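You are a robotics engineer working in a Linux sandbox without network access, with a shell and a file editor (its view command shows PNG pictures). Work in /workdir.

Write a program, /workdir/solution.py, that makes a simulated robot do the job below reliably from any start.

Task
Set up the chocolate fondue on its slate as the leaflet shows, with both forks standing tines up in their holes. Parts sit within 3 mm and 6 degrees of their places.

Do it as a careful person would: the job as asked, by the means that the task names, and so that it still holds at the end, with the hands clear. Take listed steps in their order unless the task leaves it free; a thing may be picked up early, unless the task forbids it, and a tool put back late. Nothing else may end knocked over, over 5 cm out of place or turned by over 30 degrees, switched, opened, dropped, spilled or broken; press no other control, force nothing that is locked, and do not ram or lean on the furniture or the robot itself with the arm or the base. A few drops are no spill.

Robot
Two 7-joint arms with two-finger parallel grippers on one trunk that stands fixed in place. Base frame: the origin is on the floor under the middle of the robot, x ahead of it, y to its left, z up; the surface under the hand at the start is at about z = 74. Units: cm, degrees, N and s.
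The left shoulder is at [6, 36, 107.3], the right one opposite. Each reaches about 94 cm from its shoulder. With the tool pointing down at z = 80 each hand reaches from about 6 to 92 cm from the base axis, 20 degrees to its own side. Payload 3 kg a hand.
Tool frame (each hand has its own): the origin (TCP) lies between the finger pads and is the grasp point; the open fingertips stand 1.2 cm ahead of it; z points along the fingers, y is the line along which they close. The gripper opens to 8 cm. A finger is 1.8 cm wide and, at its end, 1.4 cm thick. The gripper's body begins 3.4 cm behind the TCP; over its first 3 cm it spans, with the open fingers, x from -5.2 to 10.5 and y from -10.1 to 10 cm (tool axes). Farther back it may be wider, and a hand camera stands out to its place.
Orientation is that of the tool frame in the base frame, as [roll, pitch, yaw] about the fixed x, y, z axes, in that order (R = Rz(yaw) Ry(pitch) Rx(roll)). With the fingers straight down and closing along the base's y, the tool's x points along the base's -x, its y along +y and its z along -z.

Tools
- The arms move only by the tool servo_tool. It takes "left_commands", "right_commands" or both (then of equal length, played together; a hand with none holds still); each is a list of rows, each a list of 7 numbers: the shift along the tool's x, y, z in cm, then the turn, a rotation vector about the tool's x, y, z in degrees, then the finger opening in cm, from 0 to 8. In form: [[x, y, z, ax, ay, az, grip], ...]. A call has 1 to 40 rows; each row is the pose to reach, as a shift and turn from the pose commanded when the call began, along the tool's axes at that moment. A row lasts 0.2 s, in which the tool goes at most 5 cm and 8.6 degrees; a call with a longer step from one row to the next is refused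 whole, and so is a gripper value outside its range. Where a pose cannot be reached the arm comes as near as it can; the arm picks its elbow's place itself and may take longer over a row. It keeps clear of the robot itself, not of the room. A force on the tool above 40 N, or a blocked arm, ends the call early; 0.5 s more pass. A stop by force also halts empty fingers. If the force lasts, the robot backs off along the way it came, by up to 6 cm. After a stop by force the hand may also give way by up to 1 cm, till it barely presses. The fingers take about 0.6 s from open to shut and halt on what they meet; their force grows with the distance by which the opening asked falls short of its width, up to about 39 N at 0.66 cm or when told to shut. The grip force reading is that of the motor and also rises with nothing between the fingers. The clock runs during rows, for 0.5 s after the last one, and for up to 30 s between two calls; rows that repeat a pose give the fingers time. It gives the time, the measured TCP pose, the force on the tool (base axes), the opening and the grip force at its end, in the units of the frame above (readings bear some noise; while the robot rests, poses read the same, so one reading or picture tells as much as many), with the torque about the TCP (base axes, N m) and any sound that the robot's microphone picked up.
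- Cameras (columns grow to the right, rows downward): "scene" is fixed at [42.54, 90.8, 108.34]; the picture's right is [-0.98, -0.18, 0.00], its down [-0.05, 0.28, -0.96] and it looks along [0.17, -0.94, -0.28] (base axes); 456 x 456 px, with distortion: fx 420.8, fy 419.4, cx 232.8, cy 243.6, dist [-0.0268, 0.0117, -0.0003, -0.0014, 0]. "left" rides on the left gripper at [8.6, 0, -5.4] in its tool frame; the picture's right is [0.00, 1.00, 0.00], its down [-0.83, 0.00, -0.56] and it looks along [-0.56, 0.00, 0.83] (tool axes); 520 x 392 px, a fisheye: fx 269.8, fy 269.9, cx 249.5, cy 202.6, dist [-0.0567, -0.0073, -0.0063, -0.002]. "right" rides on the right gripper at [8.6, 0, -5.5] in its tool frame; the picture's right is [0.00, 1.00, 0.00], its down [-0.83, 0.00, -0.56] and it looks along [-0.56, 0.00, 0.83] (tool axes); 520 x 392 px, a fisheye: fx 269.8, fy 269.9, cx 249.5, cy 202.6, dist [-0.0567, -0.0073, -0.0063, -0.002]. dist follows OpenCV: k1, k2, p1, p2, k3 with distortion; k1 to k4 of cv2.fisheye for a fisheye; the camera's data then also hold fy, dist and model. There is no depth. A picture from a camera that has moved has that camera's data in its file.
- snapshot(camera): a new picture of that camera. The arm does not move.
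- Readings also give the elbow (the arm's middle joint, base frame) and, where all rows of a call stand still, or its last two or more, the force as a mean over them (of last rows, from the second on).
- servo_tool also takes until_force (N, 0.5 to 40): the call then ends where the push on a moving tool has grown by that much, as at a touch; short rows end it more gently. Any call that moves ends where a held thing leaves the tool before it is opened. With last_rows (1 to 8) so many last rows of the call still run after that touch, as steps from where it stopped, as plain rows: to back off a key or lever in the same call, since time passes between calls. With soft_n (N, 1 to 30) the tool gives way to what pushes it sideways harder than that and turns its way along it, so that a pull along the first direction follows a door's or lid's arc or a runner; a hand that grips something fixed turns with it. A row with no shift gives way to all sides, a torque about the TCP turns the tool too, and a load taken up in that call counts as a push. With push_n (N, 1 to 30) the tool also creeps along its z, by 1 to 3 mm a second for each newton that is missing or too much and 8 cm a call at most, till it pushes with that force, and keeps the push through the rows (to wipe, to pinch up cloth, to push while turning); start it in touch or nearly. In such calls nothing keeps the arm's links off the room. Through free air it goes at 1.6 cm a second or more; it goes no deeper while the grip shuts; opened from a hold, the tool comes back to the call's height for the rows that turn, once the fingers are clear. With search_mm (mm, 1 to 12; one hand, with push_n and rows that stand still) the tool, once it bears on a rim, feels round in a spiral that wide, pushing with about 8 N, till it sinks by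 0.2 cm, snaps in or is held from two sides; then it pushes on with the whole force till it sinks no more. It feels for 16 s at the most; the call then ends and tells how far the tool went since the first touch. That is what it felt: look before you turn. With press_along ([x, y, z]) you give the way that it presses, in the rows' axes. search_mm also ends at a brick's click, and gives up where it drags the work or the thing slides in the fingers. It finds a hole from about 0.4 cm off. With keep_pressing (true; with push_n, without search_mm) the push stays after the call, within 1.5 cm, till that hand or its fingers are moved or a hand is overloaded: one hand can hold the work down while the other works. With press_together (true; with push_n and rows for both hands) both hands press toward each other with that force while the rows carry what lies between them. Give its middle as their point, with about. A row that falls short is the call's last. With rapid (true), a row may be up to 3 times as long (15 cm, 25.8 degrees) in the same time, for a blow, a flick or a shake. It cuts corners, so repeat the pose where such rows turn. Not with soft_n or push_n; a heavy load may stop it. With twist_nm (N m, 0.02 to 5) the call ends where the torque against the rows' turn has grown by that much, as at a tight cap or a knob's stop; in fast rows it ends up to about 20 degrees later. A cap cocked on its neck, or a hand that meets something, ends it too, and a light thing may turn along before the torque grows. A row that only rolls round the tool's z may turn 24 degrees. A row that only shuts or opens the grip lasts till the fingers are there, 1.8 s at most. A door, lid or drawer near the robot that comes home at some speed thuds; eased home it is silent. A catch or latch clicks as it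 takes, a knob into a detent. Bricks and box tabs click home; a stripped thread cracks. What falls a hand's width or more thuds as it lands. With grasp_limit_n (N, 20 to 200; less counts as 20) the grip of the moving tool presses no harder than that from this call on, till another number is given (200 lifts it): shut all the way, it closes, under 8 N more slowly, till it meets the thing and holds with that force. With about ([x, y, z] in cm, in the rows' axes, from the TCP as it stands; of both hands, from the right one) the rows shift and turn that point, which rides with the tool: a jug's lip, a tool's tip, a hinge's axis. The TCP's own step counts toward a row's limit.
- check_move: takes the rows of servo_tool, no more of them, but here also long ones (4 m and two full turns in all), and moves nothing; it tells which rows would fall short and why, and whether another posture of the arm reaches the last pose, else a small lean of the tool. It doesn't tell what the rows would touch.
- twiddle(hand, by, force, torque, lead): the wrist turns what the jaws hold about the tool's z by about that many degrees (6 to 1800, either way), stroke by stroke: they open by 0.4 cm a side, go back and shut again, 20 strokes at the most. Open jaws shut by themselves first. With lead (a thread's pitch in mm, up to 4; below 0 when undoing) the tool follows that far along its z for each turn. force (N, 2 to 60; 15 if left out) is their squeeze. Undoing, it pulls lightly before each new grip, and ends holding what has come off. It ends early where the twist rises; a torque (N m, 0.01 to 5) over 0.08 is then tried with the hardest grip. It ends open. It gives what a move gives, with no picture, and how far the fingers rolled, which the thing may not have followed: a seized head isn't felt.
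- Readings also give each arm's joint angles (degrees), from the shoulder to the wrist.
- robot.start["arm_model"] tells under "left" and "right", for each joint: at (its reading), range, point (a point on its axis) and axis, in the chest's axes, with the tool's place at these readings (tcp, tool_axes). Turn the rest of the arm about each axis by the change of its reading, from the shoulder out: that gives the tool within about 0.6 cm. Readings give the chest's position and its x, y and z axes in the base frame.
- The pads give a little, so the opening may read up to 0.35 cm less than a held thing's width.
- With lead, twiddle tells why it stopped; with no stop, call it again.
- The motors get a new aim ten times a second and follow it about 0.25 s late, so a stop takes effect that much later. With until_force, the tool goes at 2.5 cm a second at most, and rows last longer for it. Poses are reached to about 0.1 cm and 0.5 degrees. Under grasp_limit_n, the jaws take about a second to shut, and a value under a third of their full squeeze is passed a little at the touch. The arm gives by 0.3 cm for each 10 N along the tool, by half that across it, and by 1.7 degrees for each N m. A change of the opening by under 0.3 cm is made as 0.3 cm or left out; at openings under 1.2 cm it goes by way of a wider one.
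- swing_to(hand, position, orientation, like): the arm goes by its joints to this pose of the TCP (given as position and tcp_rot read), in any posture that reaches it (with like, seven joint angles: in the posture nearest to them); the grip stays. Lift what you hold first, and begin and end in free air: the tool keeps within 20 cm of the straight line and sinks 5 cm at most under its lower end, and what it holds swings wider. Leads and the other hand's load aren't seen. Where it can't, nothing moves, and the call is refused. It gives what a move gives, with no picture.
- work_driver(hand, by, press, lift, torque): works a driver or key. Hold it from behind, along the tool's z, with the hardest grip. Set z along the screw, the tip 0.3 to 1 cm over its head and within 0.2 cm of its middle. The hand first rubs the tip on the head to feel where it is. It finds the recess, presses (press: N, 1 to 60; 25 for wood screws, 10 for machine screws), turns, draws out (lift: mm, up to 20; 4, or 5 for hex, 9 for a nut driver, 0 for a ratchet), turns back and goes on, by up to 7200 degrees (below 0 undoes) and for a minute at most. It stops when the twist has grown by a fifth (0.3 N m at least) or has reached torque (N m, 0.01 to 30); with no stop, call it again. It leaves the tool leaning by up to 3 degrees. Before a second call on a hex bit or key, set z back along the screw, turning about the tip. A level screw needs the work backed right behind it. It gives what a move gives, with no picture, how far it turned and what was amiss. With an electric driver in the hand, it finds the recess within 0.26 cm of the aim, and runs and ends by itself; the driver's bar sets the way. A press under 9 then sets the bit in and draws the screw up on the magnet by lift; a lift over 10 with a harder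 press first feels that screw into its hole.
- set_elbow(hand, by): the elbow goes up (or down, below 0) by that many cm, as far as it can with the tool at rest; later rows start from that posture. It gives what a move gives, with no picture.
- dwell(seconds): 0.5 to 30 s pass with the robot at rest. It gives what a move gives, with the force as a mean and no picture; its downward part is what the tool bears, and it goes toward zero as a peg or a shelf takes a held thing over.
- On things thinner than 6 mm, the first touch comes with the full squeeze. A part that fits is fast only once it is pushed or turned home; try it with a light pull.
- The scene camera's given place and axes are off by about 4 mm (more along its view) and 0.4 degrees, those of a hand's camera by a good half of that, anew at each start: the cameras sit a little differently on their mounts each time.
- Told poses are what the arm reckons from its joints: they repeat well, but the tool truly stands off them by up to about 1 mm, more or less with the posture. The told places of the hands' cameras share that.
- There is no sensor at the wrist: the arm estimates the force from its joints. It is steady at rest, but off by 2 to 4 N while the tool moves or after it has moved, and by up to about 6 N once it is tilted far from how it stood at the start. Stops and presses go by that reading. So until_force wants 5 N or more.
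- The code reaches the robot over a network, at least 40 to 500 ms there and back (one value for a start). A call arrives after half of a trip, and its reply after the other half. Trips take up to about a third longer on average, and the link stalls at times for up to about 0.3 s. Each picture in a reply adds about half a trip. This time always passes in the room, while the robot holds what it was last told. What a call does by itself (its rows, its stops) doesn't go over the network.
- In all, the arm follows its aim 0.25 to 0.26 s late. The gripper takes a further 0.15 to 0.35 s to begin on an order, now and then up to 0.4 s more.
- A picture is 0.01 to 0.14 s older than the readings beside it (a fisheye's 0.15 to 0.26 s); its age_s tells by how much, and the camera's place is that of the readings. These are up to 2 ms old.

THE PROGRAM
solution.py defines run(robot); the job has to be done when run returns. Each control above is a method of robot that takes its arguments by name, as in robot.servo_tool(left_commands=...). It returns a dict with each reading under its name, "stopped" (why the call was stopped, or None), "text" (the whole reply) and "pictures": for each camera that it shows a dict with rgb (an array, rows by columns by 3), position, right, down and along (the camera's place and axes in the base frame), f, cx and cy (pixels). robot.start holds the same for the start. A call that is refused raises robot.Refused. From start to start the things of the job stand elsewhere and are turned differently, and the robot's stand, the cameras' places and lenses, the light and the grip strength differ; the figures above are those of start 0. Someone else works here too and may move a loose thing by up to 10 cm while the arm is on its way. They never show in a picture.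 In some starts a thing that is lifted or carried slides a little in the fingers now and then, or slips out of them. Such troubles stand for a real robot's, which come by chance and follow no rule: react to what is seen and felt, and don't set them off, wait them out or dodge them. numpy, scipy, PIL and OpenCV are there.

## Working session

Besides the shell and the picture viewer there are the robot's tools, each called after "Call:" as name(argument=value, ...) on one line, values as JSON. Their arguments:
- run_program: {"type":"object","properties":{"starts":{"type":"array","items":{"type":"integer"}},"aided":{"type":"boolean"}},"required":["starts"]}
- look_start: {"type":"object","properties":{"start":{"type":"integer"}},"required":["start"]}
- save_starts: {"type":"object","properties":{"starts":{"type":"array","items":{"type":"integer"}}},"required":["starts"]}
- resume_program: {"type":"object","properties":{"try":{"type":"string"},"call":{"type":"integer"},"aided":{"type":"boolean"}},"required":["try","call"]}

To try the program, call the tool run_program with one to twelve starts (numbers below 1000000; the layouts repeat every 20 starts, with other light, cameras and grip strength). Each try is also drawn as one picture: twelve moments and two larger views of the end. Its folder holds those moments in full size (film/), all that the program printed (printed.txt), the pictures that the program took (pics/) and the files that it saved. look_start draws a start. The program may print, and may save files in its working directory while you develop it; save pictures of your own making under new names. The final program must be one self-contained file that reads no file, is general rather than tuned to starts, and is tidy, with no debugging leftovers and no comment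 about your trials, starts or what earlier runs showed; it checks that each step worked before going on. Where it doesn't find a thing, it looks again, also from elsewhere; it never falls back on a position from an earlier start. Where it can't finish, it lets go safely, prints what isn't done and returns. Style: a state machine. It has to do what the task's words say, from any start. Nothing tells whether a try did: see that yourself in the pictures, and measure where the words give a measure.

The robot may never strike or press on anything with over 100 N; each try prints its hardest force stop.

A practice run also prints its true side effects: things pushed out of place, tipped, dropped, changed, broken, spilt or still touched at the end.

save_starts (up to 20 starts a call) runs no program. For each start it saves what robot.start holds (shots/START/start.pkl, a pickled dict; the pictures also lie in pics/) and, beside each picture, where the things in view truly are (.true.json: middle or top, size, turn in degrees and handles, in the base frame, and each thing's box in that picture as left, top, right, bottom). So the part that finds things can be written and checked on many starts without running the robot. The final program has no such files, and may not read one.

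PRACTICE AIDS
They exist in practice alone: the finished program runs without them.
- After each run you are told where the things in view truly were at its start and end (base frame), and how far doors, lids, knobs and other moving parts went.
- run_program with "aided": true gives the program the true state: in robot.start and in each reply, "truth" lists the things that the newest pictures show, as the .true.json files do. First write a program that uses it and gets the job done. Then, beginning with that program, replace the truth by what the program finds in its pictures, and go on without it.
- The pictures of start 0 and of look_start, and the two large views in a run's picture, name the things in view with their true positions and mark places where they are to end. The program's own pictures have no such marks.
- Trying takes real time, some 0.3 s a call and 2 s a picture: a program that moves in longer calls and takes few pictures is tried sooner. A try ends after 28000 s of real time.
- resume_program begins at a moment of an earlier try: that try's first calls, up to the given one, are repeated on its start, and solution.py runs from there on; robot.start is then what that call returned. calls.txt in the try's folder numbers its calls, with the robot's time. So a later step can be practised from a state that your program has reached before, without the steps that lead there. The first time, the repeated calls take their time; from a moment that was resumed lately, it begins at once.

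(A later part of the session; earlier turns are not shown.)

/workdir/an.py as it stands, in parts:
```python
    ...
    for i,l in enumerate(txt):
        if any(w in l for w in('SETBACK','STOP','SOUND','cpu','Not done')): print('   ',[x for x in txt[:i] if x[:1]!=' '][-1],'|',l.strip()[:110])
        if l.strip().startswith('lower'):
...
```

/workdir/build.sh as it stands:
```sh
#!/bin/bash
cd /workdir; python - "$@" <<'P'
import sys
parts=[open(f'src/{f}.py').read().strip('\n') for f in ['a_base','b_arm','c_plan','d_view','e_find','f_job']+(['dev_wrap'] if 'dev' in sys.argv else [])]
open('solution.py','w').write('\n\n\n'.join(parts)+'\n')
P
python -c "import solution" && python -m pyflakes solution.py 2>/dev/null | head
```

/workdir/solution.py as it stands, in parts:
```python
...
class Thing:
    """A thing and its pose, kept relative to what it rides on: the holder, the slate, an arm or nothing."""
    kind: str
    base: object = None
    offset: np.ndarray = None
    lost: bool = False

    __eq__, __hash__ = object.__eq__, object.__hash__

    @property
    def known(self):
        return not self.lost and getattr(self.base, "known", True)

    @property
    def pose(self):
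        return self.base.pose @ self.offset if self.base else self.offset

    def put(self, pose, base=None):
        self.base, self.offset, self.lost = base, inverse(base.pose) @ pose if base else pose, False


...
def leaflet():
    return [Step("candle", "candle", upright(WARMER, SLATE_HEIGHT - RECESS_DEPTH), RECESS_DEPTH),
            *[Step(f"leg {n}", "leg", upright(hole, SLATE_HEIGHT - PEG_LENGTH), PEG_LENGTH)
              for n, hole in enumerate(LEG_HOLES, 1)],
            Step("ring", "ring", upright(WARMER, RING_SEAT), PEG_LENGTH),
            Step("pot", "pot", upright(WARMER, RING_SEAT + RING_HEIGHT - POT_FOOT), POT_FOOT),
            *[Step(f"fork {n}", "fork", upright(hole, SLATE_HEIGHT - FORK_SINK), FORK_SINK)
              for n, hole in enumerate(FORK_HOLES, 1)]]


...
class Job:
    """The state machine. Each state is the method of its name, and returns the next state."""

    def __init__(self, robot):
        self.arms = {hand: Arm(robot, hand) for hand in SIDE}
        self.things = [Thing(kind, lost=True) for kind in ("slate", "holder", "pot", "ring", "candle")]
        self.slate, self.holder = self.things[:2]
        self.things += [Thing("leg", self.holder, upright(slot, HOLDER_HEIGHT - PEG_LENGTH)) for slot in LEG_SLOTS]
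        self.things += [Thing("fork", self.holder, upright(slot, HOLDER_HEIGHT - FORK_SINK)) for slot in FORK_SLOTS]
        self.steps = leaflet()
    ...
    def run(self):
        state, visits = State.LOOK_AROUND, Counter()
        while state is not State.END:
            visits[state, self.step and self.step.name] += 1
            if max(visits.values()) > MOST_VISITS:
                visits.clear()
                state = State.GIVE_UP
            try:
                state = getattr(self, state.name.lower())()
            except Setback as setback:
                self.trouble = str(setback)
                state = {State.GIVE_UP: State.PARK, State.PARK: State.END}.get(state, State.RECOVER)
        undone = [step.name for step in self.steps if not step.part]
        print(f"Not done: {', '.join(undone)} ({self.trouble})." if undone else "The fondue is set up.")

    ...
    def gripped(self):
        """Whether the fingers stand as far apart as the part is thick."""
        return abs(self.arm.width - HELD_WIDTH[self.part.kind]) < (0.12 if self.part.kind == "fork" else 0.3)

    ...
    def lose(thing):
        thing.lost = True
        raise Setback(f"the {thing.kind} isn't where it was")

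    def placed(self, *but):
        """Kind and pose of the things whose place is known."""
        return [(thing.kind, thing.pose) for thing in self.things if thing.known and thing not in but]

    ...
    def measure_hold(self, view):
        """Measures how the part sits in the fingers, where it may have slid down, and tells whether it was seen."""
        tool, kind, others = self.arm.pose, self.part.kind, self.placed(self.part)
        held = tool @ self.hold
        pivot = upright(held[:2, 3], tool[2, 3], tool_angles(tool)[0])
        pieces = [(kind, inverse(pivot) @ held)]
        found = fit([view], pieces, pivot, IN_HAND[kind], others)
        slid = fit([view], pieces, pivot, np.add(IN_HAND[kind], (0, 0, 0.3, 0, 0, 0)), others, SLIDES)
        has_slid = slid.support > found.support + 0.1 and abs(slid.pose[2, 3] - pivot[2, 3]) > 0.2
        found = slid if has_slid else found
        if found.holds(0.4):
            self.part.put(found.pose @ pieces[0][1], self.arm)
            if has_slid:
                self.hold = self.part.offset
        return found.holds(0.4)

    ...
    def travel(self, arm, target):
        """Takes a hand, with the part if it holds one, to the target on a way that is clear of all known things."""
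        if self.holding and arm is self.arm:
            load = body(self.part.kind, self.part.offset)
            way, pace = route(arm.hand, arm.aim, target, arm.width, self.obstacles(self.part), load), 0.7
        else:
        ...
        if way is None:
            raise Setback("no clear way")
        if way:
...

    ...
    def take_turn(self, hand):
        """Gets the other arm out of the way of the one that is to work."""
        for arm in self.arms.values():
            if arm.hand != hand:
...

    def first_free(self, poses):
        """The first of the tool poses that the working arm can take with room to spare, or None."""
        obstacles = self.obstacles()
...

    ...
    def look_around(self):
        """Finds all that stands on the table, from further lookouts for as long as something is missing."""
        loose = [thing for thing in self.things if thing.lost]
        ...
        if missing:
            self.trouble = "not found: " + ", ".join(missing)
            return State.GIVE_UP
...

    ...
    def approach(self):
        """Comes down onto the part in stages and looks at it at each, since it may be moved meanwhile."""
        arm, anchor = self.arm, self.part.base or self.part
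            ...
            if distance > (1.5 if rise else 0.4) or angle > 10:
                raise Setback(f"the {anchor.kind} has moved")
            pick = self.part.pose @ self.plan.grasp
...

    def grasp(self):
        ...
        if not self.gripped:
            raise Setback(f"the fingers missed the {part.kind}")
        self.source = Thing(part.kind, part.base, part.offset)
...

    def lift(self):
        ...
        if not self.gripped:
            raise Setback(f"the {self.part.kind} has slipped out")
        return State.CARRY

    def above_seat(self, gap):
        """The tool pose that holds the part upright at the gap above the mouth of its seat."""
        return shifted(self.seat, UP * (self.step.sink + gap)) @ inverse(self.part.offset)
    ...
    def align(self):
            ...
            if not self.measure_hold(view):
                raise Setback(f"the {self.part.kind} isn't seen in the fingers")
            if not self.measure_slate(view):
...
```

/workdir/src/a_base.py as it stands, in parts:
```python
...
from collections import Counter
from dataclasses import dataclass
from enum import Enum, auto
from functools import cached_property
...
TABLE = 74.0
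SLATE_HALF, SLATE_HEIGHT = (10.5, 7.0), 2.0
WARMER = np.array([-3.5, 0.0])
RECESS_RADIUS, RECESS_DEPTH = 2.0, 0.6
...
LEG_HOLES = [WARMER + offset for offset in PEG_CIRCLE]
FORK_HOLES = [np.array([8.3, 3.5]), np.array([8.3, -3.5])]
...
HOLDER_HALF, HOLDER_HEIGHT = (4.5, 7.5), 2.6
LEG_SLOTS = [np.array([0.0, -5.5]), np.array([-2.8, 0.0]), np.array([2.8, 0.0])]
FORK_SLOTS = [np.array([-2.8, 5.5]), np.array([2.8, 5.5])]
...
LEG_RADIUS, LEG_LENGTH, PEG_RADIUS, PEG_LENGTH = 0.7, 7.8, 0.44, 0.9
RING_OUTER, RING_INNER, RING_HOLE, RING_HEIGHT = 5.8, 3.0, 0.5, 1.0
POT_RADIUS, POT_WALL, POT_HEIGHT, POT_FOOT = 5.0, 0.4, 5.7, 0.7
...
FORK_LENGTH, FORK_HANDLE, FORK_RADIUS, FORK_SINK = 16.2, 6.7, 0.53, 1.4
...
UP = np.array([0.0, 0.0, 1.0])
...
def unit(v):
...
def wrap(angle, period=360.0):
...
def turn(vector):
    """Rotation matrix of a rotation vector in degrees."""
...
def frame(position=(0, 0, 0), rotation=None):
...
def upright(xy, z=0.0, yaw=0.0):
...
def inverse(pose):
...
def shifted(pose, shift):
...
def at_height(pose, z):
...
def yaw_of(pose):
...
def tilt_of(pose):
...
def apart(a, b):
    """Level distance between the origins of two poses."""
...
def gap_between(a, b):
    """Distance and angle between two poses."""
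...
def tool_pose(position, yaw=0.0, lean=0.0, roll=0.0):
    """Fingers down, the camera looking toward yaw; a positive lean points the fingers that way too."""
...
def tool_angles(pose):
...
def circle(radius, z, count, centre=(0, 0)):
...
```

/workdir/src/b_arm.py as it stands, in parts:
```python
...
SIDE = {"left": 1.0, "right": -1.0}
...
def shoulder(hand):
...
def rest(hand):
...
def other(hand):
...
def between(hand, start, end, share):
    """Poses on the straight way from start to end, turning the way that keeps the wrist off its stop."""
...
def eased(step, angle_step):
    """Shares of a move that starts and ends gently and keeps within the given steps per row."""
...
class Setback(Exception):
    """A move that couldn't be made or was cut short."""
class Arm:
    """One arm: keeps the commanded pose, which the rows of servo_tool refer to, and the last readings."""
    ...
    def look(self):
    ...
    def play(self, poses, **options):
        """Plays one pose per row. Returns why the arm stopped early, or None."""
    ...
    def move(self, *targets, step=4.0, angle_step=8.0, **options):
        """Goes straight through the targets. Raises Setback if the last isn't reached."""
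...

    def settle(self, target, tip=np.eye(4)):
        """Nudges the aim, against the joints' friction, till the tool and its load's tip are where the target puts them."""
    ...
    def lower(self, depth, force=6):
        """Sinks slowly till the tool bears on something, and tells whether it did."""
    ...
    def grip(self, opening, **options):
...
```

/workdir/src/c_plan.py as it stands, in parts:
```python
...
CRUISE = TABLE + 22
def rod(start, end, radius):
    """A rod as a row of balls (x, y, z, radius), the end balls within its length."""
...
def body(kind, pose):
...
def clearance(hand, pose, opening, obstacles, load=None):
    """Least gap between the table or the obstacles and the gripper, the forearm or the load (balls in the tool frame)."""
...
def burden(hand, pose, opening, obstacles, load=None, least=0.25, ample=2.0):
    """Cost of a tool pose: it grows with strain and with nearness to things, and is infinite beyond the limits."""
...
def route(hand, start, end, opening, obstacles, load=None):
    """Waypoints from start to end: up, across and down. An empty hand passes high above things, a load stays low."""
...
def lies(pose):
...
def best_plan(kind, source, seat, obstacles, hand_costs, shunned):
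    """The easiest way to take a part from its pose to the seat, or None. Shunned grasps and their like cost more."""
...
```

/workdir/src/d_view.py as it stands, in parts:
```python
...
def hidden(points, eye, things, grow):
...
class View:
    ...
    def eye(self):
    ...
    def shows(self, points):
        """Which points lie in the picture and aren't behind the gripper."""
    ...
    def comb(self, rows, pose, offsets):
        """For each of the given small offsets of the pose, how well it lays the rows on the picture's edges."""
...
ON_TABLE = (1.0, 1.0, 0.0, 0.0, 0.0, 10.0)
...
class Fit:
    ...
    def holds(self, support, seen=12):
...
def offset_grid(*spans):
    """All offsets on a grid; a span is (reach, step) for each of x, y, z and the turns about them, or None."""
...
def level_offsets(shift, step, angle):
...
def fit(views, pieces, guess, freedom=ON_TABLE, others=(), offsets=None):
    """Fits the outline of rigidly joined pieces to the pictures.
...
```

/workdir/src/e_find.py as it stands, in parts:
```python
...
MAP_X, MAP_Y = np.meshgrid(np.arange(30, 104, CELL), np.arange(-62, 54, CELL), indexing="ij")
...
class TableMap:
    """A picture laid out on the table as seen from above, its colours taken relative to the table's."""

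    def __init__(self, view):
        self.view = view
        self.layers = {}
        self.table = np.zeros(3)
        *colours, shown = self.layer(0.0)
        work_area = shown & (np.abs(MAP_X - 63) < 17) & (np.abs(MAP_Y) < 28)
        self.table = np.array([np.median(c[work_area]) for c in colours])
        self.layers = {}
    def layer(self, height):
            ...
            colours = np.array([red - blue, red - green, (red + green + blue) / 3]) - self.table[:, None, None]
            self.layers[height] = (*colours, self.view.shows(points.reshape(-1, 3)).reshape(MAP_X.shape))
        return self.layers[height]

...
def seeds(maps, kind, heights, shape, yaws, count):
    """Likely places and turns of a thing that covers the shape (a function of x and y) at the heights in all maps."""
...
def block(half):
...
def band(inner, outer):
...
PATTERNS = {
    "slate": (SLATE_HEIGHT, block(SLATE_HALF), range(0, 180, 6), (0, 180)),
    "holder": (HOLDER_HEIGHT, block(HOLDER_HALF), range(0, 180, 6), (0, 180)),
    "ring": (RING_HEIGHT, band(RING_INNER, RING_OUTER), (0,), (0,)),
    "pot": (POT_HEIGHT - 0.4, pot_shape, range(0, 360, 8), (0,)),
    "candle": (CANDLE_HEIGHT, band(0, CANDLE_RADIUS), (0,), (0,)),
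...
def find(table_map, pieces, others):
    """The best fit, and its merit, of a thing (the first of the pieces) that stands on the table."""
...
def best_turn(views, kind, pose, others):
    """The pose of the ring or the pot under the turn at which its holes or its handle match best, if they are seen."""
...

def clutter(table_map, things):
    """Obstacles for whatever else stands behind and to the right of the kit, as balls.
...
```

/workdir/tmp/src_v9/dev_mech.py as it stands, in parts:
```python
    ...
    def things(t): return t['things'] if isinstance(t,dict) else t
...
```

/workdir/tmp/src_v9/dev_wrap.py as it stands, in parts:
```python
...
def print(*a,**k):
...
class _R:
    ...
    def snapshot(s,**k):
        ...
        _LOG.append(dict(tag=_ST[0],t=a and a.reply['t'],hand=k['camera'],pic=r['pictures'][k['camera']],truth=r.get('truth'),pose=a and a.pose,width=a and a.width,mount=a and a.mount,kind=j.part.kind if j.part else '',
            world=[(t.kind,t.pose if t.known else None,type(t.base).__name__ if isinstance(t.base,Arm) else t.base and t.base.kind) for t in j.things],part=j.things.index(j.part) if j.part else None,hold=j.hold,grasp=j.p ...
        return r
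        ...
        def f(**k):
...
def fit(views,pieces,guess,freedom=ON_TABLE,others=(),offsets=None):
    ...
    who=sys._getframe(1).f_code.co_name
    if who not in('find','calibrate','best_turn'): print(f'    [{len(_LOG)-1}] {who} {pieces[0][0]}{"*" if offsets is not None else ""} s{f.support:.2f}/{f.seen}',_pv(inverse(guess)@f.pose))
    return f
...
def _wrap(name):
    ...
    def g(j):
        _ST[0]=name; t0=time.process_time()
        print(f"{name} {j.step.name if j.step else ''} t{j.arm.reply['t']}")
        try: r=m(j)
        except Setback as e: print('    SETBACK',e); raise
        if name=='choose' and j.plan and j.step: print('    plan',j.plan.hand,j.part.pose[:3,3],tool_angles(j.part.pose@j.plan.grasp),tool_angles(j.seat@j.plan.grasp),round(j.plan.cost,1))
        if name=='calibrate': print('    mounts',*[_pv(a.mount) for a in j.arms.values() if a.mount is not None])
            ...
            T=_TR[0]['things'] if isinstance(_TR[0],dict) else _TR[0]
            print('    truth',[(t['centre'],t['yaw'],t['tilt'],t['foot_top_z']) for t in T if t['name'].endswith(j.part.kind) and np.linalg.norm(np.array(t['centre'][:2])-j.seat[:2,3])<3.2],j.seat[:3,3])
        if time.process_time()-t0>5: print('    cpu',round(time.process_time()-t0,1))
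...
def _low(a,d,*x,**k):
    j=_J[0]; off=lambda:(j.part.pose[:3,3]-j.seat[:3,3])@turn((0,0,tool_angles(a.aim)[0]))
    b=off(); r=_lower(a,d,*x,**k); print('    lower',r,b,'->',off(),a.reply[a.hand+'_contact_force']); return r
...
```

```bash
cd /workdir && python - <<'P'
s=open('src/e_find.py').read()
s=s.replace('''    """A picture laid out on the table as seen from above, its colours taken relative to the table's."""

    def __init__(self, view):
        self.view = view
        self.layers = {}
''','''    """A picture laid out on the table as seen from above, its colours taken relative to the table's.

    What the given known things cover is left out.
    """

    def __init__(self, view, known=()):
        self.view, self.known = view, known
        self.layers = {}
''')
s=s.replace('''            self.layers[height] = (*colours, self.view.shows(points.reshape(-1, 3)).reshape(MAP_X.shape))
''','''            shown = self.view.shows(points.reshape(-1, 3)).reshape(MAP_X.shape)
            shown[shown] = ~hidden(points[shown], self.view.eye, self.known, 0.15)
            self.layers[height] = (*colours, shown)
''')
s=s.replace('''def clutter(table_map''','''RODS = {"leg": LEG_LENGTH / 2, "fork": FORK_HANDLE / 2}
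FLOORS = (0.0, SLATE_HEIGHT / 2, SLATE_HEIGHT, HOLDER_HEIGHT)
STANDING = offset_grid((0.6, 0.15), (0.6, 0.15), None, None, None, None)
LYING = offset_grid((0.9, 0.3), (0.45, 0.15), (0.3, 0.3), None, (18, 6), (6, 3))
LEANING = offset_grid((0.9, 0.3), (0.9, 0.3), (0.4, 0.4), (16, 4), (16, 4), None)


def landings(maps, kind):
    """Rough guesses at how a part has come to rest: a level frame, the part's pose in it, and offsets to comb."""
    for floor in FLOORS:
        if kind in RODS:
            for seed, _ in seeds(maps, kind, floor + np.array([1.6, 3.6, 5.6]), band(0, 0.6), (0,), 2):
                yield shifted(seed, UP * floor), np.eye(4), STANDING
            laid = frame((-RODS[kind], 0, 0), [[0, 0, 1], [0, -1, 0], [1, 0, 0]])
            for seed, _ in seeds(maps, kind, [floor + 0.6], block((3.0, 0.55)), range(0, 180, 10), 2):
                for end in (0, 180):
                    yield seed @ upright((0, 0), floor + 0.6, end), laid, LYING
        else:
            height, shape, yaws, _ = PATTERNS[kind]
            for seed, _ in seeds(maps, kind, [floor + height], shape, yaws, 2):
                yield shifted(seed, UP * floor), np.eye(4), LEANING


def locate(views, kind, seats, others):
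    """The pose of a part that has fallen or been moved, or None. It may be in one of the seats, or stand, lean or lie."""
    guesses = [(seat, np.eye(4), None) for seat in seats] + list(landings([TableMap(v, others) for v in views], kind))
    best, best_merit = None, 0.5
    for level, resting, offsets in guesses:
        found = fit(views, [(kind, resting)], level, (0.3, 0.3, 0.2, 0 if lies(resting) else 3, 3, 5), others, offsets)
        merit = found.support * min(found.seen / 50, 1)
        if lies(resting) and kind == "fork":
            merit *= 0.85 + 0.3 * fit(views, [("stem", resting)], found.pose, (0, 0.05, 0.05, 0, 0, 0), others).support
        if merit > best_merit:
            best, best_merit = found.pose @ resting, merit
    return None if best is None else best_turn(views, kind, best, others)


def clutter(table_map''')
open('src/e_find.py','w').write(s)
P
cat > src/f_job.py <<'P'
# ---------------------------------------------------------------------------------------------- the job

RING_SEAT = SLATE_HEIGHT + LEG_LENGTH - 2 * PEG_LENGTH


@dataclass(eq=False)
class Thing:
    """A thing and its pose, kept relative to what it rides on: the holder, the slate, an arm or nothing."""
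    kind: str
    base: object = None
    offset: np.ndarray = None
    seat: object = None
    done: bool = False
    lost: bool = False

    @property
    def known(self):
        return not self.lost and getattr(self.base, "known", True)

    @property
    def pose(self):
        return self.base.pose @ self.offset if self.base else self.offset

    def put(self, pose, base=None):
        self.base, self.offset = base, inverse(base.pose) @ pose if base else pose
        self.seat, self.done, self.lost = None, False, False


@dataclass(eq=False)
class Seat:
    """A place for a kind of part on the slate or in the holder, and how deep the part sinks in there."""
    name: str
    kind: str
    base: Thing
    offset: np.ndarray
    sink: float

    @property
    def pose(self):
        return self.base.pose @ self.offset


def leaflet(slate):
    """The seats on the slate, in the order of the leaflet's steps."""
    return [Seat("candle", "candle", slate, upright(WARMER, SLATE_HEIGHT - RECESS_DEPTH), RECESS_DEPTH),
            *[Seat(f"leg {n}", "leg", slate, upright(hole, SLATE_HEIGHT - PEG_LENGTH), PEG_LENGTH)
              for n, hole in enumerate(LEG_HOLES, 1)],
            Seat("ring", "ring", slate, upright(WARMER, RING_SEAT), PEG_LENGTH),
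            Seat("pot", "pot", slate, upright(WARMER, RING_SEAT + RING_HEIGHT - POT_FOOT), POT_FOOT),
            *[Seat(f"fork {n}", "fork", slate, upright(hole, SLATE_HEIGHT - FORK_SINK), FORK_SINK)
              for n, hole in enumerate(FORK_HOLES, 1)]]


def slots(holder):
    return [Seat("slot", kind, holder, upright(hole, HOLDER_HEIGHT - sink), sink)
            for kind, holes, sink in (("leg", LEG_SLOTS, PEG_LENGTH), ("fork", FORK_SLOTS, FORK_SINK)) for hole in holes]


class State(Enum):
    LOOK_AROUND = auto()
    CALIBRATE = auto()
    CHOOSE = auto()
    SIGHT = auto()
    APPROACH = auto()
    GRASP = auto()
    LIFT = auto()
    CARRY = auto()
    ALIGN = auto()
    FEEL = auto()
    INSERT = auto()
    RELEASE = auto()
    CHECK = auto()
    INSPECT = auto()
    RECOVER = auto()
    SEARCH = auto()
    PUT_BACK = auto()
    GIVE_UP = auto()
    PARK = auto()
    END = auto()


MOST_ATTEMPTS = 8
MOST_VISITS = {State.LOOK_AROUND: 4, State.ALIGN: 12, State.RECOVER: 5, State.SEARCH: 4}
LOOKOUTS = [("left", (50, 20, 110), 0), ("right", (50, -16, 110), 0), ("left", (66, 14, 108), 0),
            ("right", (66, -14, 108), 0), ("left", (62, 28, 104), -50), ("right", (48, 0, 104), 50)]
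MERIT = {"slate": 1.1, "holder": 1.3, "ring": 1.0, "pot": 0.8, "candle": 1.35}
HOVER = {"candle": 2.8, "leg": 4.5, "ring": 2.4, "pot": 3.4, "fork": 4.6}
LONGEST_SLIDE = {"candle": 0.9, "leg": 2.8, "ring": 0.8, "pot": 1.9, "fork": 3.0}
PERIOD = {"candle": 1, "leg": 1, "ring": 120, "pot": 360, "fork": 180}
NEARBY = level_offsets(0.9, 0.15, 4.5)
NUDGES = [(0, 0), (0, 0), (0.1, 0), (-0.1, 0), (0, 0.1), (0, -0.1), (0, 0), (0.18, 0), (-0.18, 0)]

# Spreads expected in x, y, z and the turns about them.
IN_HAND = {"candle": (0.06, 0.05, 0.03, 1.0, 1.0, 0), "leg": (0.08, 0.08, 0.03, 0.5, 0.4, 0),
           "ring": (0.1, 0.07, 0.1, 1.5, 1.0, 2.0), "pot": (0.1, 0.07, 0.12, 1.5, 0.7, 3.0),
           "fork": (0.08, 0.1, 0.03, 0.7, 0.4, 0)}
HELD_SIDEWAYS = (0.2, 0.08, 0.1, 0.7, 2.5, 0)
AS_SEEN = (0.5, 0.5, 0.05, 0.1, 0.1, 3.0)
AS_PUT = (0.2, 0.2, 0.2, 2.0, 2.0, 3.0)


class Job:
    """The state machine. Each state is the method of its name, and returns the next state."""

    def __init__(self, robot):
        self.arms = {hand: Arm(robot, hand) for hand in SIDE}
        self.things = [Thing(kind, lost=True) for kind in ("slate", "holder", "pot", "ring", "candle")]
        self.slate, self.holder = self.things[:2]
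        self.steps, self.slots = leaflet(self.slate), slots(self.holder)
        self.things += [Thing(slot.kind, self.holder, slot.offset, slot) for slot in self.slots]
        self.clutter = np.zeros((0, 4))
        self.arm = self.arms["left"]
        self.part = self.plan = self.source = self.hold = None
        self.unsure, self.slid, self.misses = False, 0.0, 0
        self.visits, self.attempts, self.shunned = Counter(), Counter(), []
        self.trouble = ""

    def run(self):
        state = State.LOOK_AROUND
        while state is not State.END:
            self.visits[state] += 1
            if self.visits[state] > MOST_VISITS.get(state, np.inf):
                state = State.PUT_BACK if self.holding and not self.visits[State.PUT_BACK] else State.GIVE_UP
                continue
            try:
                state = getattr(self, state.name.lower())()
            except Setback as setback:
                self.trouble = str(setback)
                self.shun_plan()
                state = {State.GIVE_UP: State.PARK, State.PARK: State.END}.get(state, State.RECOVER)
        names = ", ".join(step.name for step in self.undone)
        print(f"Not done: {names} ({self.trouble})." if names else "The fondue is set up.")

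    # ------------------------------------------------------------------------------------------ what is where

    @property
    def undone(self):
        return [step for step in self.steps if not any(thing.done and thing.seat is step for thing in self.things)]

    @property
    def holding(self):
        return self.part is not None and self.part.base is self.arm

    @property
    def by_tines(self):
        return self.part.kind == "fork" and not self.plan.grasp.sideways

    @property
    def gripped(self):
        """Whether the fingers stand as far apart as the part is thick."""
        return abs(self.arm.width - self.plan.grasp.width) < (0.12 if self.by_tines else 0.3)

    @property
    def goal(self):
        """The pose that the part is to get."""
        return self.plan.seat.pose @ upright((0, 0), 0, self.plan.spin)

    def shun_plan(self):
        if self.plan and not any(plan is self.plan for plan in self.shunned):
            self.shunned.append(self.plan)

    def lose(self, thing):
        thing.lost, thing.done = True, False
        self.trouble = f"the {thing.kind} isn't where it was"
        return State.RECOVER

    def placed(self, *but):
        """Kind and pose of the things whose place is known."""
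        return [(thing.kind, thing.pose) for thing in self.things if thing.known and thing not in but]

    def obstacles(self, *but):
        return np.vstack([self.clutter, *[body(*thing) for thing in self.placed(*but)]])

    def free_seats(self, part):
        taken = [thing.seat for thing in self.things if thing is not part]
        return [seat for seat in self.steps + self.slots if seat.kind == part.kind and seat not in taken]

    def book(self, part, pose, turn_known):
        """Notes where a part was seen: loose, in a seat, or in its seat as the leaflet wants it."""
        part.put(pose)
        for seat in self.free_seats(part):
            offset = inverse(seat.pose) @ pose
            if np.linalg.norm(offset[:3, 3]) < 0.25 and tilt_of(offset) < 3.5:
                part.put(seat.pose @ upright((0, 0), 0, yaw_of(offset)), seat.base)
                part.seat = seat
                part.done = seat in self.steps and turn_known and abs(wrap(yaw_of(offset), PERIOD[part.kind])) < 4

    def group(self, thing):
        """The outline pieces of a thing and of the rods that stand in it, and the other things, which may hide them."""
        rods = [rod for rod in self.things if rod.base is thing and rod.kind in RODS and rod.known]
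        return [(thing.kind, np.eye(4))] + [(rod.kind, rod.offset) for rod in rods], self.placed(thing, *rods)

    def relocate(self, view, thing):
        """Measures a thing anew, near its last place or else anywhere on the table. Tells whether it was seen."""
        pieces, others = self.group(thing)
        level = upright(thing.pose[:2, 3], thing.pose[2, 3])
        resting = inverse(level) @ thing.pose
        found = fit([view], [(kind, resting @ offset) for kind, offset in pieces], level, ON_TABLE, others, NEARBY)
        if found.holds(0.5, 20):
            thing.put(best_turn([view], thing.kind, found.pose @ resting, others))
            return True
        if thing.kind in MERIT:
            found, merit = find(TableMap(view), pieces, others)
            if merit > MERIT[thing.kind]:
                thing.put(found.pose)
                return True
        return False

    def measure_base(self, view):
        """Measures the slate or holder that the seat is on closely, and tells whether it was seen near its last place."""
        base = self.plan.seat.base
        pieces, others = self.group(base)
        found = fit([view], pieces, base.pose, AS_SEEN, others)
        if not found.holds(0.7, 40):
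            found = max(found, fit([view], pieces, base.pose, AS_SEEN, others, NEARBY), key=lambda f: f.support)
        if found.holds(0.5, 40):
            base.put(upright(found.pose[:2, 3], TABLE, yaw_of(found.pose)))
        return found.holds(0.5, 40)

    def measure_hold(self, view):
        """Measures how the part sits in the fingers, where it may have slid down, and tells whether it was seen."""
        kind, others, tool = self.part.kind, self.placed(self.part), inverse(self.hold)
        spread = HELD_SIDEWAYS if self.plan.grasp.sideways else IN_HAND[kind]
        pivot = upright((0, 0), tool[2, 3], tool_angles(tool)[0])
        pieces, guess = [(kind, inverse(pivot))], self.arm.pose @ self.hold @ pivot
        slides = np.array([frame(-UP * drop) for drop in np.arange(-0.5, LONGEST_SLIDE[kind] - self.slid, 0.05)])
        found = fit([view], pieces, guess, spread, others)
        slid = fit([view], pieces, guess, np.add(spread, (0, 0, 0.3, 0, 0, 0)), others, slides)
        drop = -(inverse(guess) @ slid.pose)[2, 3]
        if slid.holds(max(found.support + 0.1, 0.45)) and abs(drop) > 0.2:
            found, self.unsure, self.slid = slid, True, min(self.slid + drop, LONGEST_SLIDE[kind])
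            self.hold = inverse(self.arm.pose) @ found.pose @ inverse(pivot)
        if found.holds(0.4):
            self.part.put(found.pose @ inverse(pivot), self.arm)
        return found.holds(0.4)

    # ------------------------------------------------------------------------------------------ getting about

    def travel(self, arm, target):
        """Takes a hand, with the part if it holds one, to the target on a way that is clear of all known things."""
        if self.holding and arm is self.arm:
            load = body(self.part.kind, self.part.offset)
            way, pace = route(arm.hand, arm.aim, target, arm.width, self.obstacles(self.part), load), 0.7
        else:
            way, pace = route(arm.hand, arm.aim, target, max(arm.opening, arm.width), self.obstacles()), 1.0
        if way is None:
            raise Setback("no clear way")
        if way:
            arm.move(*way, step=4.0 * pace, angle_step=8.0 * pace)

    def withdraw(self, arm):
        if apart(arm.aim, rest(arm.hand)) > 1:
            self.travel(arm, rest(arm.hand))

    def take_turn(self, hand):
        """Gets the other arm out of the way of the one that is to work."""
        self.arm = self.arms[other(hand)]
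        self.withdraw(self.arm)
        self.arm = self.arms[hand]

    def first_free(self, poses):
        """The first of the tool poses that the working arm can take with room to spare, or None."""
        obstacles = self.obstacles()
        return next((pose for pose in poses
                     if burden(self.arm.hand, pose, self.arm.opening, obstacles, least=2.0, ample=2.1) < 3), None)

    def look_from(self, hand, position, yaw):
        self.take_turn(hand)
        self.travel(self.arm, tool_pose(position, yaw))
        return self.arm.look()

    def look_round(self, spot):
        """Pictures of a spot on the table under three turns of the wrist."""
        toward, views = unit((shoulder(self.arm.hand) - spot[:3, 3]) * (1, 1, 0)), []
        for yaw in np.array([-70, 0, 70]) - 25 * SIDE[self.arm.hand]:
            pose = self.first_free(tool_pose((*(spot[:3, 3] + back * toward)[:2], TABLE + rise), yaw)
                                   for back in (4, 8, 12, 16, 20) for rise in (21, 25))
            if pose is not None:
                self.travel(self.arm, pose)
                views.append(self.arm.look())
        return views

    def above_seat(self, gap):
        """The tool pose that holds the part upright at the gap above the mouth of its seat."""
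        return shifted(self.goal, UP * (self.plan.seat.sink + gap)) @ inverse(self.part.offset)

    # ------------------------------------------------------------------------------------------ states: getting ready

    def look_around(self):
        """Finds all that stands on the table, from further lookouts for as long as something is missing."""
        merits, maps = {thing: 0.0 for thing in self.things if thing.lost and thing.kind in MERIT}, []
        for lookout in LOOKOUTS:
            maps.append(TableMap(self.look_from(*lookout)))
            for thing in merits:
                found, merit = find(maps[-1], self.group(thing)[0], [])
                if merit > max(merits[thing], MERIT[thing.kind]):
                    merits[thing] = merit
                    thing.put(found.pose)
            missing = [thing.kind for thing in merits if thing.lost]
            if len(maps) >= 2 and not missing:
                break
        if missing:
            self.trouble = "not found: " + ", ".join(missing)
            return State.GIVE_UP
        if not len(self.clutter):
            self.clutter = np.vstack([clutter(table_map, self.placed()) for table_map in maps[:2]])
        return State.CALIBRATE

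    def calibrate(self):
        """Finds how each hand's camera sits on its mount."""
        for hand in ("right", "left"):
            if self.arms[hand].mount is None:
                self.take_turn(hand)
                result = calibrate(self.look_round(self.slate.pose), self.slate.pose, self.placed(self.slate))
                if result is None:
                    return self.lose(self.slate)
                self.arm.mount, self.slate.offset = result
        return State.CHOOSE

    def choose(self):
        """Picks the leaflet's next step, and the part, hand and grasp for it. A fallen rod may be stood up anywhere."""
        if self.slate.lost or self.holder.lost or any(arm.mount is None for arm in self.arms.values()):
            return State.LOOK_AROUND
        if any(thing.lost for thing in self.things):
            return State.SEARCH
        step = next(iter(self.undone), None)
        self.attempts[step] += 1
        if self.attempts[step] > MOST_ATTEMPTS:
            return State.GIVE_UP
        if step is None:
            return State.INSPECT
        if self.attempts[step] == 1:
            self.shunned.clear()
        hand_costs = {hand: 0.0 if arm is self.arm else 0.7 for hand, arm in self.arms.items()}
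        options = []
        for part in (thing for thing in self.things if thing.kind == step.kind and not thing.done):
            seats = [part.seat] if part.seat in self.steps else self.free_seats(part)
            for seat in seats if lies(part.pose) else seats[:1]:
                plan = best_plan(part.kind, part.pose, seat, self.obstacles(part), hand_costs, self.shunned)
                if plan:
                    options.append(((part.seat is not None, plan.cost + 3 * (seat in self.slots)), part, plan))
        if not options:
            self.trouble = f"no hand can get at the {step.kind}"
            return State.GIVE_UP
        _, self.part, self.plan = min(options, key=lambda option: option[0])
        self.visits.clear()
        self.take_turn(self.plan.hand)
        self.arm.opening = self.plan.grasp.jaws
        wide = step.kind in ("ring", "pot")
        return State.SIGHT if wide or self.attempts[step] > 2 or self.plan.grasp.sideways else State.APPROACH

    def sight(self):
        """Measures the seat from above beforehand, where the part in the hand will hide much of its surroundings."""
        pose = self.goal @ self.plan.grasp.pose
        above = self.first_free(shifted(pose, UP * rise) for rise in (4, 7, 10))
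        self.travel(self.arm, shifted(pose, UP * 4) if above is None else above)
        if not self.measure_base(self.arm.look()):
            return self.lose(self.plan.seat.base)
        return State.APPROACH

    # ------------------------------------------------------------------------------------------ states: one part

    def approach(self):
        """Comes down onto the part in stages and looks at it at each, since it may be moved meanwhile."""
        arm, anchor, grasp = self.arm, self.part.base or self.part, self.plan.grasp.pose
        pick, hover = self.part.pose @ grasp, HOVER[self.part.kind]
        high = self.first_free(at_height(pick, z) for z in np.arange(CRUISE, pick[2, 3] + hover + 3, -3))
        rises = [hover, 0.0] if high is None else [high[2, 3] - pick[2, 3], hover, 0.0]
        self.travel(arm, shifted(pick, UP * rises[0]))
        for rise in rises:
            if rise < rises[0]:
                arm.descend(shifted(pick, UP * rise))
            if not self.relocate(arm.look(), anchor):
                return self.lose(anchor)
            distance, angle = gap_between(pick, self.part.pose @ grasp)
            if distance > (1.5 if rise else 0.4) or angle > 10:
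                self.trouble = f"the {anchor.kind} has moved"
                return State.RECOVER
            pick = self.part.pose @ grasp
        return State.GRASP

    def grasp(self):
        arm, part = self.arm, self.part
        arm.settle(part.pose @ self.plan.grasp.pose)
        arm.grip(0.0, grasp_limit_n=20 if part.kind == "candle" else 200)
        if not self.gripped:
            if self.by_tines:
                part.offset = part.offset @ upright((0, 0), 0, 60)
            raise Setback(f"the fingers missed the {part.kind}")
        self.source = replace(part)
        in_hand = inverse(arm.pose) @ part.pose
        self.hold = shifted(in_hand, (0, -(in_hand @ self.plan.grasp.pose)[1, 3], 0))
        part.put(arm.pose @ self.hold, arm)
        self.unsure, self.slid, self.misses = self.plan.grasp.sideways, 0.0, 0
        return State.LIFT

    def lift(self):
        self.arm.move(shifted(self.arm.aim, UP * 2.6), step=1.0)
        self.measure_hold(self.arm.look())
        if not self.gripped:
            raise Setback(f"the {self.part.kind} has slipped out")
        return State.CARRY

    def carry(self):
        self.travel(self.arm, self.above_seat(2.2))
        return State.ALIGN

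    def align(self):
        """Measures the part in the fingers and the seat's base in the same picture, and lines the two up."""
        base = self.plan.seat.base
        for _ in range(3):
            view, sighted, goal = self.arm.look(), base.offset, self.goal
            if not self.measure_hold(view):
                raise Setback(f"the {self.part.kind} isn't seen in the fingers")
            if not self.measure_base(view):
                self.relocate(view, base)
                raise Setback(f"the {base.kind} isn't where it was")
            if self.part.kind in ("ring", "pot") and not self.misses and apart(goal, self.goal) < 0.4:
                base.offset = sighted
            if self.unsure and self.part.kind in RODS:
                return State.FEEL
            distance, angle = gap_between(self.arm.pose, self.above_seat(0.6))
            if distance < 0.3 and angle < 1.5:
                break
            self.arm.move(self.above_seat(0.6), step=0.6, angle_step=2.0)
        return State.INSERT

    def feel(self):
        """Finds how far a rod reaches below the fingers, by touching the flat top beside its hole."""
        arm, seat = self.arm, self.plan.seat
        aside = shifted(self.above_seat(0.6), 1.4 * unit((seat.base.pose - seat.pose)[:3, 3] * (1, 1, 0)))
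        arm.move(at_height(aside, max(arm.aim[2, 3], aside[2, 3])), step=0.6, angle_step=2.0)
        if not arm.lower(arm.aim[2, 3] - aside[2, 3] + 1.2 + max(self.slid, 0)):
            raise Setback(f"the {self.part.kind}'s end isn't felt")
        top = seat.pose[2, 3] + seat.sink
        self.slid += (arm.pose @ self.hold)[2, 3] - top
        self.hold = inverse(arm.pose) @ at_height(arm.pose @ self.hold, top)
        self.part.put(at_height(self.part.pose, top), arm)
        self.unsure = False
        arm.move(shifted(arm.aim, UP * 0.6), self.above_seat(0.6), step=0.6, angle_step=2.0)
        return State.ALIGN

    def insert(self):
        """Lowers the part till it bears; a small one gets a second push to find its way in. Else it is lifted again."""
        arm, part, sink = self.arm, self.part, self.plan.seat.sink
        heading = turn((0, 0, tool_angles(arm.aim)[0]))
        target = shifted(self.above_seat(0.25), heading @ (*NUDGES[self.misses % len(NUDGES)], 0))
        arm.move(target, step=0.3)
        arm.settle(target, part.offset)
        height = sink + 0.25
        for force in (6,) if part.kind in ("ring", "pot") else (6, 12):
            arm.lower(height + 0.9 + (0 if part.kind in RODS else max(self.slid, 0)), force)
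            if not self.gripped:
                raise Setback(f"the {part.kind} has slipped out")
            height = part.pose[2, 3] - self.goal[2, 3]
            if height < 0.5 * sink:
                part.put(self.goal)
                return State.RELEASE
        arm.move(shifted(arm.aim, UP * (sink + 0.3)), step=0.6)
        self.trouble = f"the {part.kind} doesn't go into its seat"
        self.unsure, self.misses = self.misses % 3 == 0, self.misses + 1
        return State.ALIGN

    def release(self):
        self.arm.grip(self.plan.grasp.jaws - 0.6)
        self.arm.move(shifted(self.arm.aim, UP * 4), step=1.5)
        return State.CHECK

    def check(self):
        """Looks at the part that was let go, to see whether it sits in its seat."""
        view, part, base = self.arm.look(), self.part, self.plan.seat.base
        offset = inverse(base.pose) @ part.pose
        self.measure_base(view)
        found = fit([view], [(part.kind, np.eye(4))], base.pose @ offset, AS_PUT, self.placed(part))
        if not found.holds(0.5):
            return self.lose(part)
        self.book(part, found.pose, part.kind != "fork" or self.by_tines)
        if not part.done:
            self.trouble = f"the {part.kind} doesn't sit as it should"
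        return State.CHOOSE

    # ------------------------------------------------------------------------------------------ states: ending, mending

    def inspect(self):
        """Looks the finished fondue over once more."""
        return State.PARK if self.audit(self.look_round(self.slate.pose)) else State.CHOOSE

    def audit(self, views):
        """Tells whether all seated parts that the pictures show are still there; any other counts as lost."""
        for part in self.things:
            if part.seat and part.known:
                found = fit(views, [(part.kind, np.eye(4))], part.pose, AS_PUT, self.placed(part))
                if found.seen >= 50 and found.support < 0.35:
                    self.lose(part)
        return not any(thing.lost for thing in self.things)

    def recover(self):
        """Backs off upward: with the part if it is still held, else with open fingers."""
        arm = self.arm
        if self.holding:
            arm.grip(0.0)
            if self.gripped:
                arm.move(shifted(arm.aim, UP * 2))
                return State.CARRY
            self.part.put(self.part.pose)
            self.lose(self.part)
        if self.plan and arm.hand == self.plan.hand and arm.opening < self.plan.grasp.jaws - 0.7:
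            arm.grip(self.plan.grasp.jaws)
        if arm.aim[2, 3] < CRUISE:
            arm.move(at_height(arm.aim, min(arm.aim[2, 3] + 8, CRUISE)), step=2.0)
        return State.CHOOSE

    def search(self):
        """Looks for a part that has fallen or been moved: round its last place first, then from the lookouts too."""
        part = next(thing for thing in self.things if thing.lost)
        seats = [seat.pose for seat in self.free_seats(part)]
        views = self.look_round(part.pose)
        pose = locate(views, part.kind, seats, self.placed())
        if pose is None:
            views += [self.look_from(*lookout) for lookout in LOOKOUTS[:4]]
            pose = locate(views, part.kind, seats, self.placed())
        if pose is None:
            self.trouble = f"not found: {part.kind}"
            return State.GIVE_UP
        self.book(part, pose, part.kind != "fork")
        self.audit(views)
        return State.CHOOSE

    def put_back(self):
        """Returns a part that can't be seated to where it was taken from, so that it can be taken in another way."""
        self.shun_plan()
        self.travel(self.arm, shifted(self.source.pose, UP * 2) @ inverse(self.part.offset))
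        self.arm.lower(2.6 + max(self.slid, 0))
        self.part.put(self.part.pose)
        return State.RELEASE

    def give_up(self):
        """Sets down what is still held."""
        if self.holding:
            self.arm.lower(body(self.part.kind, self.part.pose)[:, 2].min() - TABLE + 1)
            self.arm.grip(self.plan.grasp.jaws)
            self.part.put(self.part.pose)
        return State.PARK

    def park(self):
        self.withdraw(self.arm)
        self.withdraw(self.arms[other(self.arm.hand)])
        return State.END


def run(robot):
    Job(robot).run()
P
python - <<'P'
s=open('/workdir/src/a_base.py').read()
s=s.replace("from dataclasses import dataclass\n","from dataclasses import dataclass, replace\n")
open('/workdir/src/a_base.py','w').write(s)
s=open('/workdir/src/b_arm.py').read()
s=s.replace('''    def settle(self''','''    def descend(self, target):
        """Comes straight down to the target, and stops at a touch on the way."""
        try:
            self.move(at_height(target, self.aim[2, 3] - 0.5), target, step=0.8, until_force=7)
        except Setback:
            if gap_between(self.pose, target)[0] > 0.3:
                raise

    def settle(self''')
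open('/workdir/src/b_arm.py','w').write(s)
P
```

```text
(no output)
```

```bash
cd /workdir && python - <<'P'
s=open('src/f_job.py').read()
def rep(a,b):
    global s
    assert s.count(a)==1,(s.count(a),a)
    s=s.replace(a,b)
rep('''class State(Enum):''','''class Reach(Enum):
    """How well it is known how far a part reaches below the fingers."""
    AS_GRASPED = auto()
    DOUBTFUL = auto()
    FELT = auto()


class State(Enum):''')
rep('State.ALIGN: 12','State.ALIGN: 14')
rep('''        self.unsure, self.slid, self.misses = False, 0.0, 0
''','''        self.reach, self.slid, self.misses = Reach.AS_GRASPED, 0.0, 0
''')
rep('''        slides = np.array([frame(-UP * drop) for drop in np.arange(-0.5, LONGEST_SLIDE[kind] - self.slid, 0.05)])
        found = fit([view], pieces, guess, spread, others)
        slid = fit([view], pieces, guess, np.add(spread, (0, 0, 0.3, 0, 0, 0)), others, slides)
        drop = -(inverse(guess) @ slid.pose)[2, 3]
        if slid.holds(max(found.support + 0.1, 0.45)) and abs(drop) > 0.2:
            found, self.unsure, self.slid = slid, True, min(self.slid + drop, LONGEST_SLIDE[kind])
            self.hold = inverse(self.arm.pose) @ found.pose @ inverse(pivot)
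''','''        found = fit([view], pieces, guess, spread, others)
        if self.reach is not Reach.FELT or not found.holds(0.4):
            slides = [frame(-UP * drop) for drop in np.arange(-0.5, max(LONGEST_SLIDE[kind] - self.slid, 0), 0.05)]
            slid = fit([view], pieces, guess, np.add(spread, (0, 0, 0.3, 0, 0, 0)), others, np.array(slides))
            drop = -(inverse(guess) @ slid.pose)[2, 3]
            if slid.holds(max(found.support + 0.1, 0.45)) and abs(drop) > 0.2:
                found, self.reach, self.slid = slid, Reach.DOUBTFUL, self.slid + drop
                self.hold = inverse(self.arm.pose) @ found.pose @ inverse(pivot)
''')
rep('''        self.unsure, self.slid, self.misses = self.plan.grasp.sideways, 0.0, 0
''','''        self.reach = Reach.DOUBTFUL if self.plan.grasp.sideways else Reach.AS_GRASPED
        self.slid, self.misses = 0.0, 0
''')
rep('if self.unsure and self.part.kind in RODS:','if self.reach is Reach.DOUBTFUL and self.part.kind in RODS:')
rep('''        arm, seat = self.arm, self.plan.seat
        aside = shifted(self.above_seat(0.6), 1.4 * unit((seat.base.pose - seat.pose)[:3, 3] * (1, 1, 0)))
''','''        arm, seat, obstacles = self.arm, self.plan.seat, self.obstacles(self.part)
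        aside = max((shifted(self.above_seat(0.6), step) for step in circle(1.1, 0, 6)),
                    key=lambda pose: clearance(arm.hand, pose, arm.width, obstacles))
''')
rep('''        self.unsure = False
''','''        self.reach = Reach.FELT
''')
rep('self.unsure, self.misses = self.misses % 3 == 0, self.misses + 1','self.reach, self.misses = Reach.DOUBTFUL, self.misses + 1')
rep('''        pose = locate(views, part.kind, seats, self.placed())
        if pose is None:
            views +=''','''        pose = locate(views, part.kind, seats, self.placed()) if views else None
        if pose is None:
            views +=''')
open('src/f_job.py','w').write(s)

s=open('src/dev_wrap.py').read()
rep("grasp=j.plan and j.plan.grasp))","grasp=j.plan and j.plan.grasp.pose,seats=[x.pose for x in j.free_seats(t)] if _ST[0]=='search' and (t:=next((t for t in j.things if t.lost),None)) else None,lost=[(t.kind,t.pose) for t in j.things if t.lost and t.offset is not None],clutter=j.clutter))")
rep("if who not in('find','calibrate','best_turn'):","if who not in('find','calibrate','best_turn') and (who!='locate' or f.support>.4) and (who!='audit' or f.support<.6):")
rep("""        print(f"{name} {j.step.name if j.step else ''} t{j.arm.reply['t']}")""","""        print(f"{name} {j.plan.seat.name if j.plan else ''} t{max(a.reply['t'] for a in j.arms.values())}")""")
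rep("        try: r=m(j)\n","        try: r=_drop(j) if name=='carry' and _DROPS(j) else m(j)\n")
rep("""        if name=='choose' and j.plan and j.step: print('    plan',j.plan.hand,j.part.pose[:3,3],tool_angles(j.part.pose@j.plan.grasp),tool_angles(j.seat@j.plan.grasp),round(j.plan.cost,1))""",
"""        if r in(State.RECOVER,State.GIVE_UP) or name=='check' and not j.part.done: print('    TROUBLE',j.trouble)
        if name=='choose' and r in(State.SIGHT,State.APPROACH): print('    plan',j.plan.seat.name,j.plan.hand,j.part.pose[:3,3],tool_angles(j.part.pose@j.plan.grasp.pose),tool_angles(j.goal@j.plan.grasp.pose),round(j.plan.cost,1))
        if name=='feel': print('    slid',round(j.slid,2))""")
rep("j.seat[:2,3])<3.2],j.seat[:3,3])","j.goal[:2,3])<3.2],j.goal[:3,3])")
rep("(j.part.pose[:3,3]-j.seat[:3,3])","(j.part.pose[:3,3]-j.goal[:3,3])")
rep("def run(robot):","""_locate=locate
def locate(views,kind,seats,others):
    p=_locate(views,kind,seats,others); print('    LOCATE',kind,len(views),None if p is None else (p[:3,3],p[:3,2]))
    if _TR[0]: print('      truth',[(t['centre'],t['yaw'],t['tilt']) for t in (_TR[0]['things'] if isinstance(_TR[0],dict) else _TR[0]) if t['name'].endswith(kind)])
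    return p
DROP={}
_RNG=[None]; _DONE=set()
def _DROPS(j):
    k=j.part
    if k in _DONE: return False
    _DONE.add(k); return _RNG[0].random()<DROP.get(k.kind,0)
def _drop(j):
    a=j.arm; way=route(a.hand,a.aim,j.above_seat(2.2),a.width,j.obstacles(j.part),body(j.part.kind,j.part.offset))
    poses,start=[],a.aim
    for t in way: poses+=between(a.hand,start,t,eased(2.8,5.6)); start=t
    poses+=[start]*3
    n=int(_RNG[0].integers(1,5 if j.part.kind=='pot' else len(poses)-3)); aim=a.aim
    if n>2: a.play(poses[:n-2])
    a.opening=j.plan.grasp.jaws; a.play(poses[max(n-2,0):n+2]); a.play([a.aim]*3)
    print('    DROP',j.part.kind,n,len(poses),j.part.pose[:3,3])
    raise Setback('forced drop')
def run(robot):
    _RNG[0]=np.random.default_rng(int(np.asarray(robot.start['pictures']['left']['rgb'],np.int64).sum()))""")
open('src/dev_wrap.py','w').write(s)
s=open('an.py').read()
s=s.replace("('SETBACK','STOP','SOUND','cpu','Not done')","('SETBACK','STOP','SOUND','Not done','TROUBLE','DROP','LOCATE','  truth [((','slid ')")
open('an.py','w').write(s)
P
./build.sh dev
```

```text
(no output)
```

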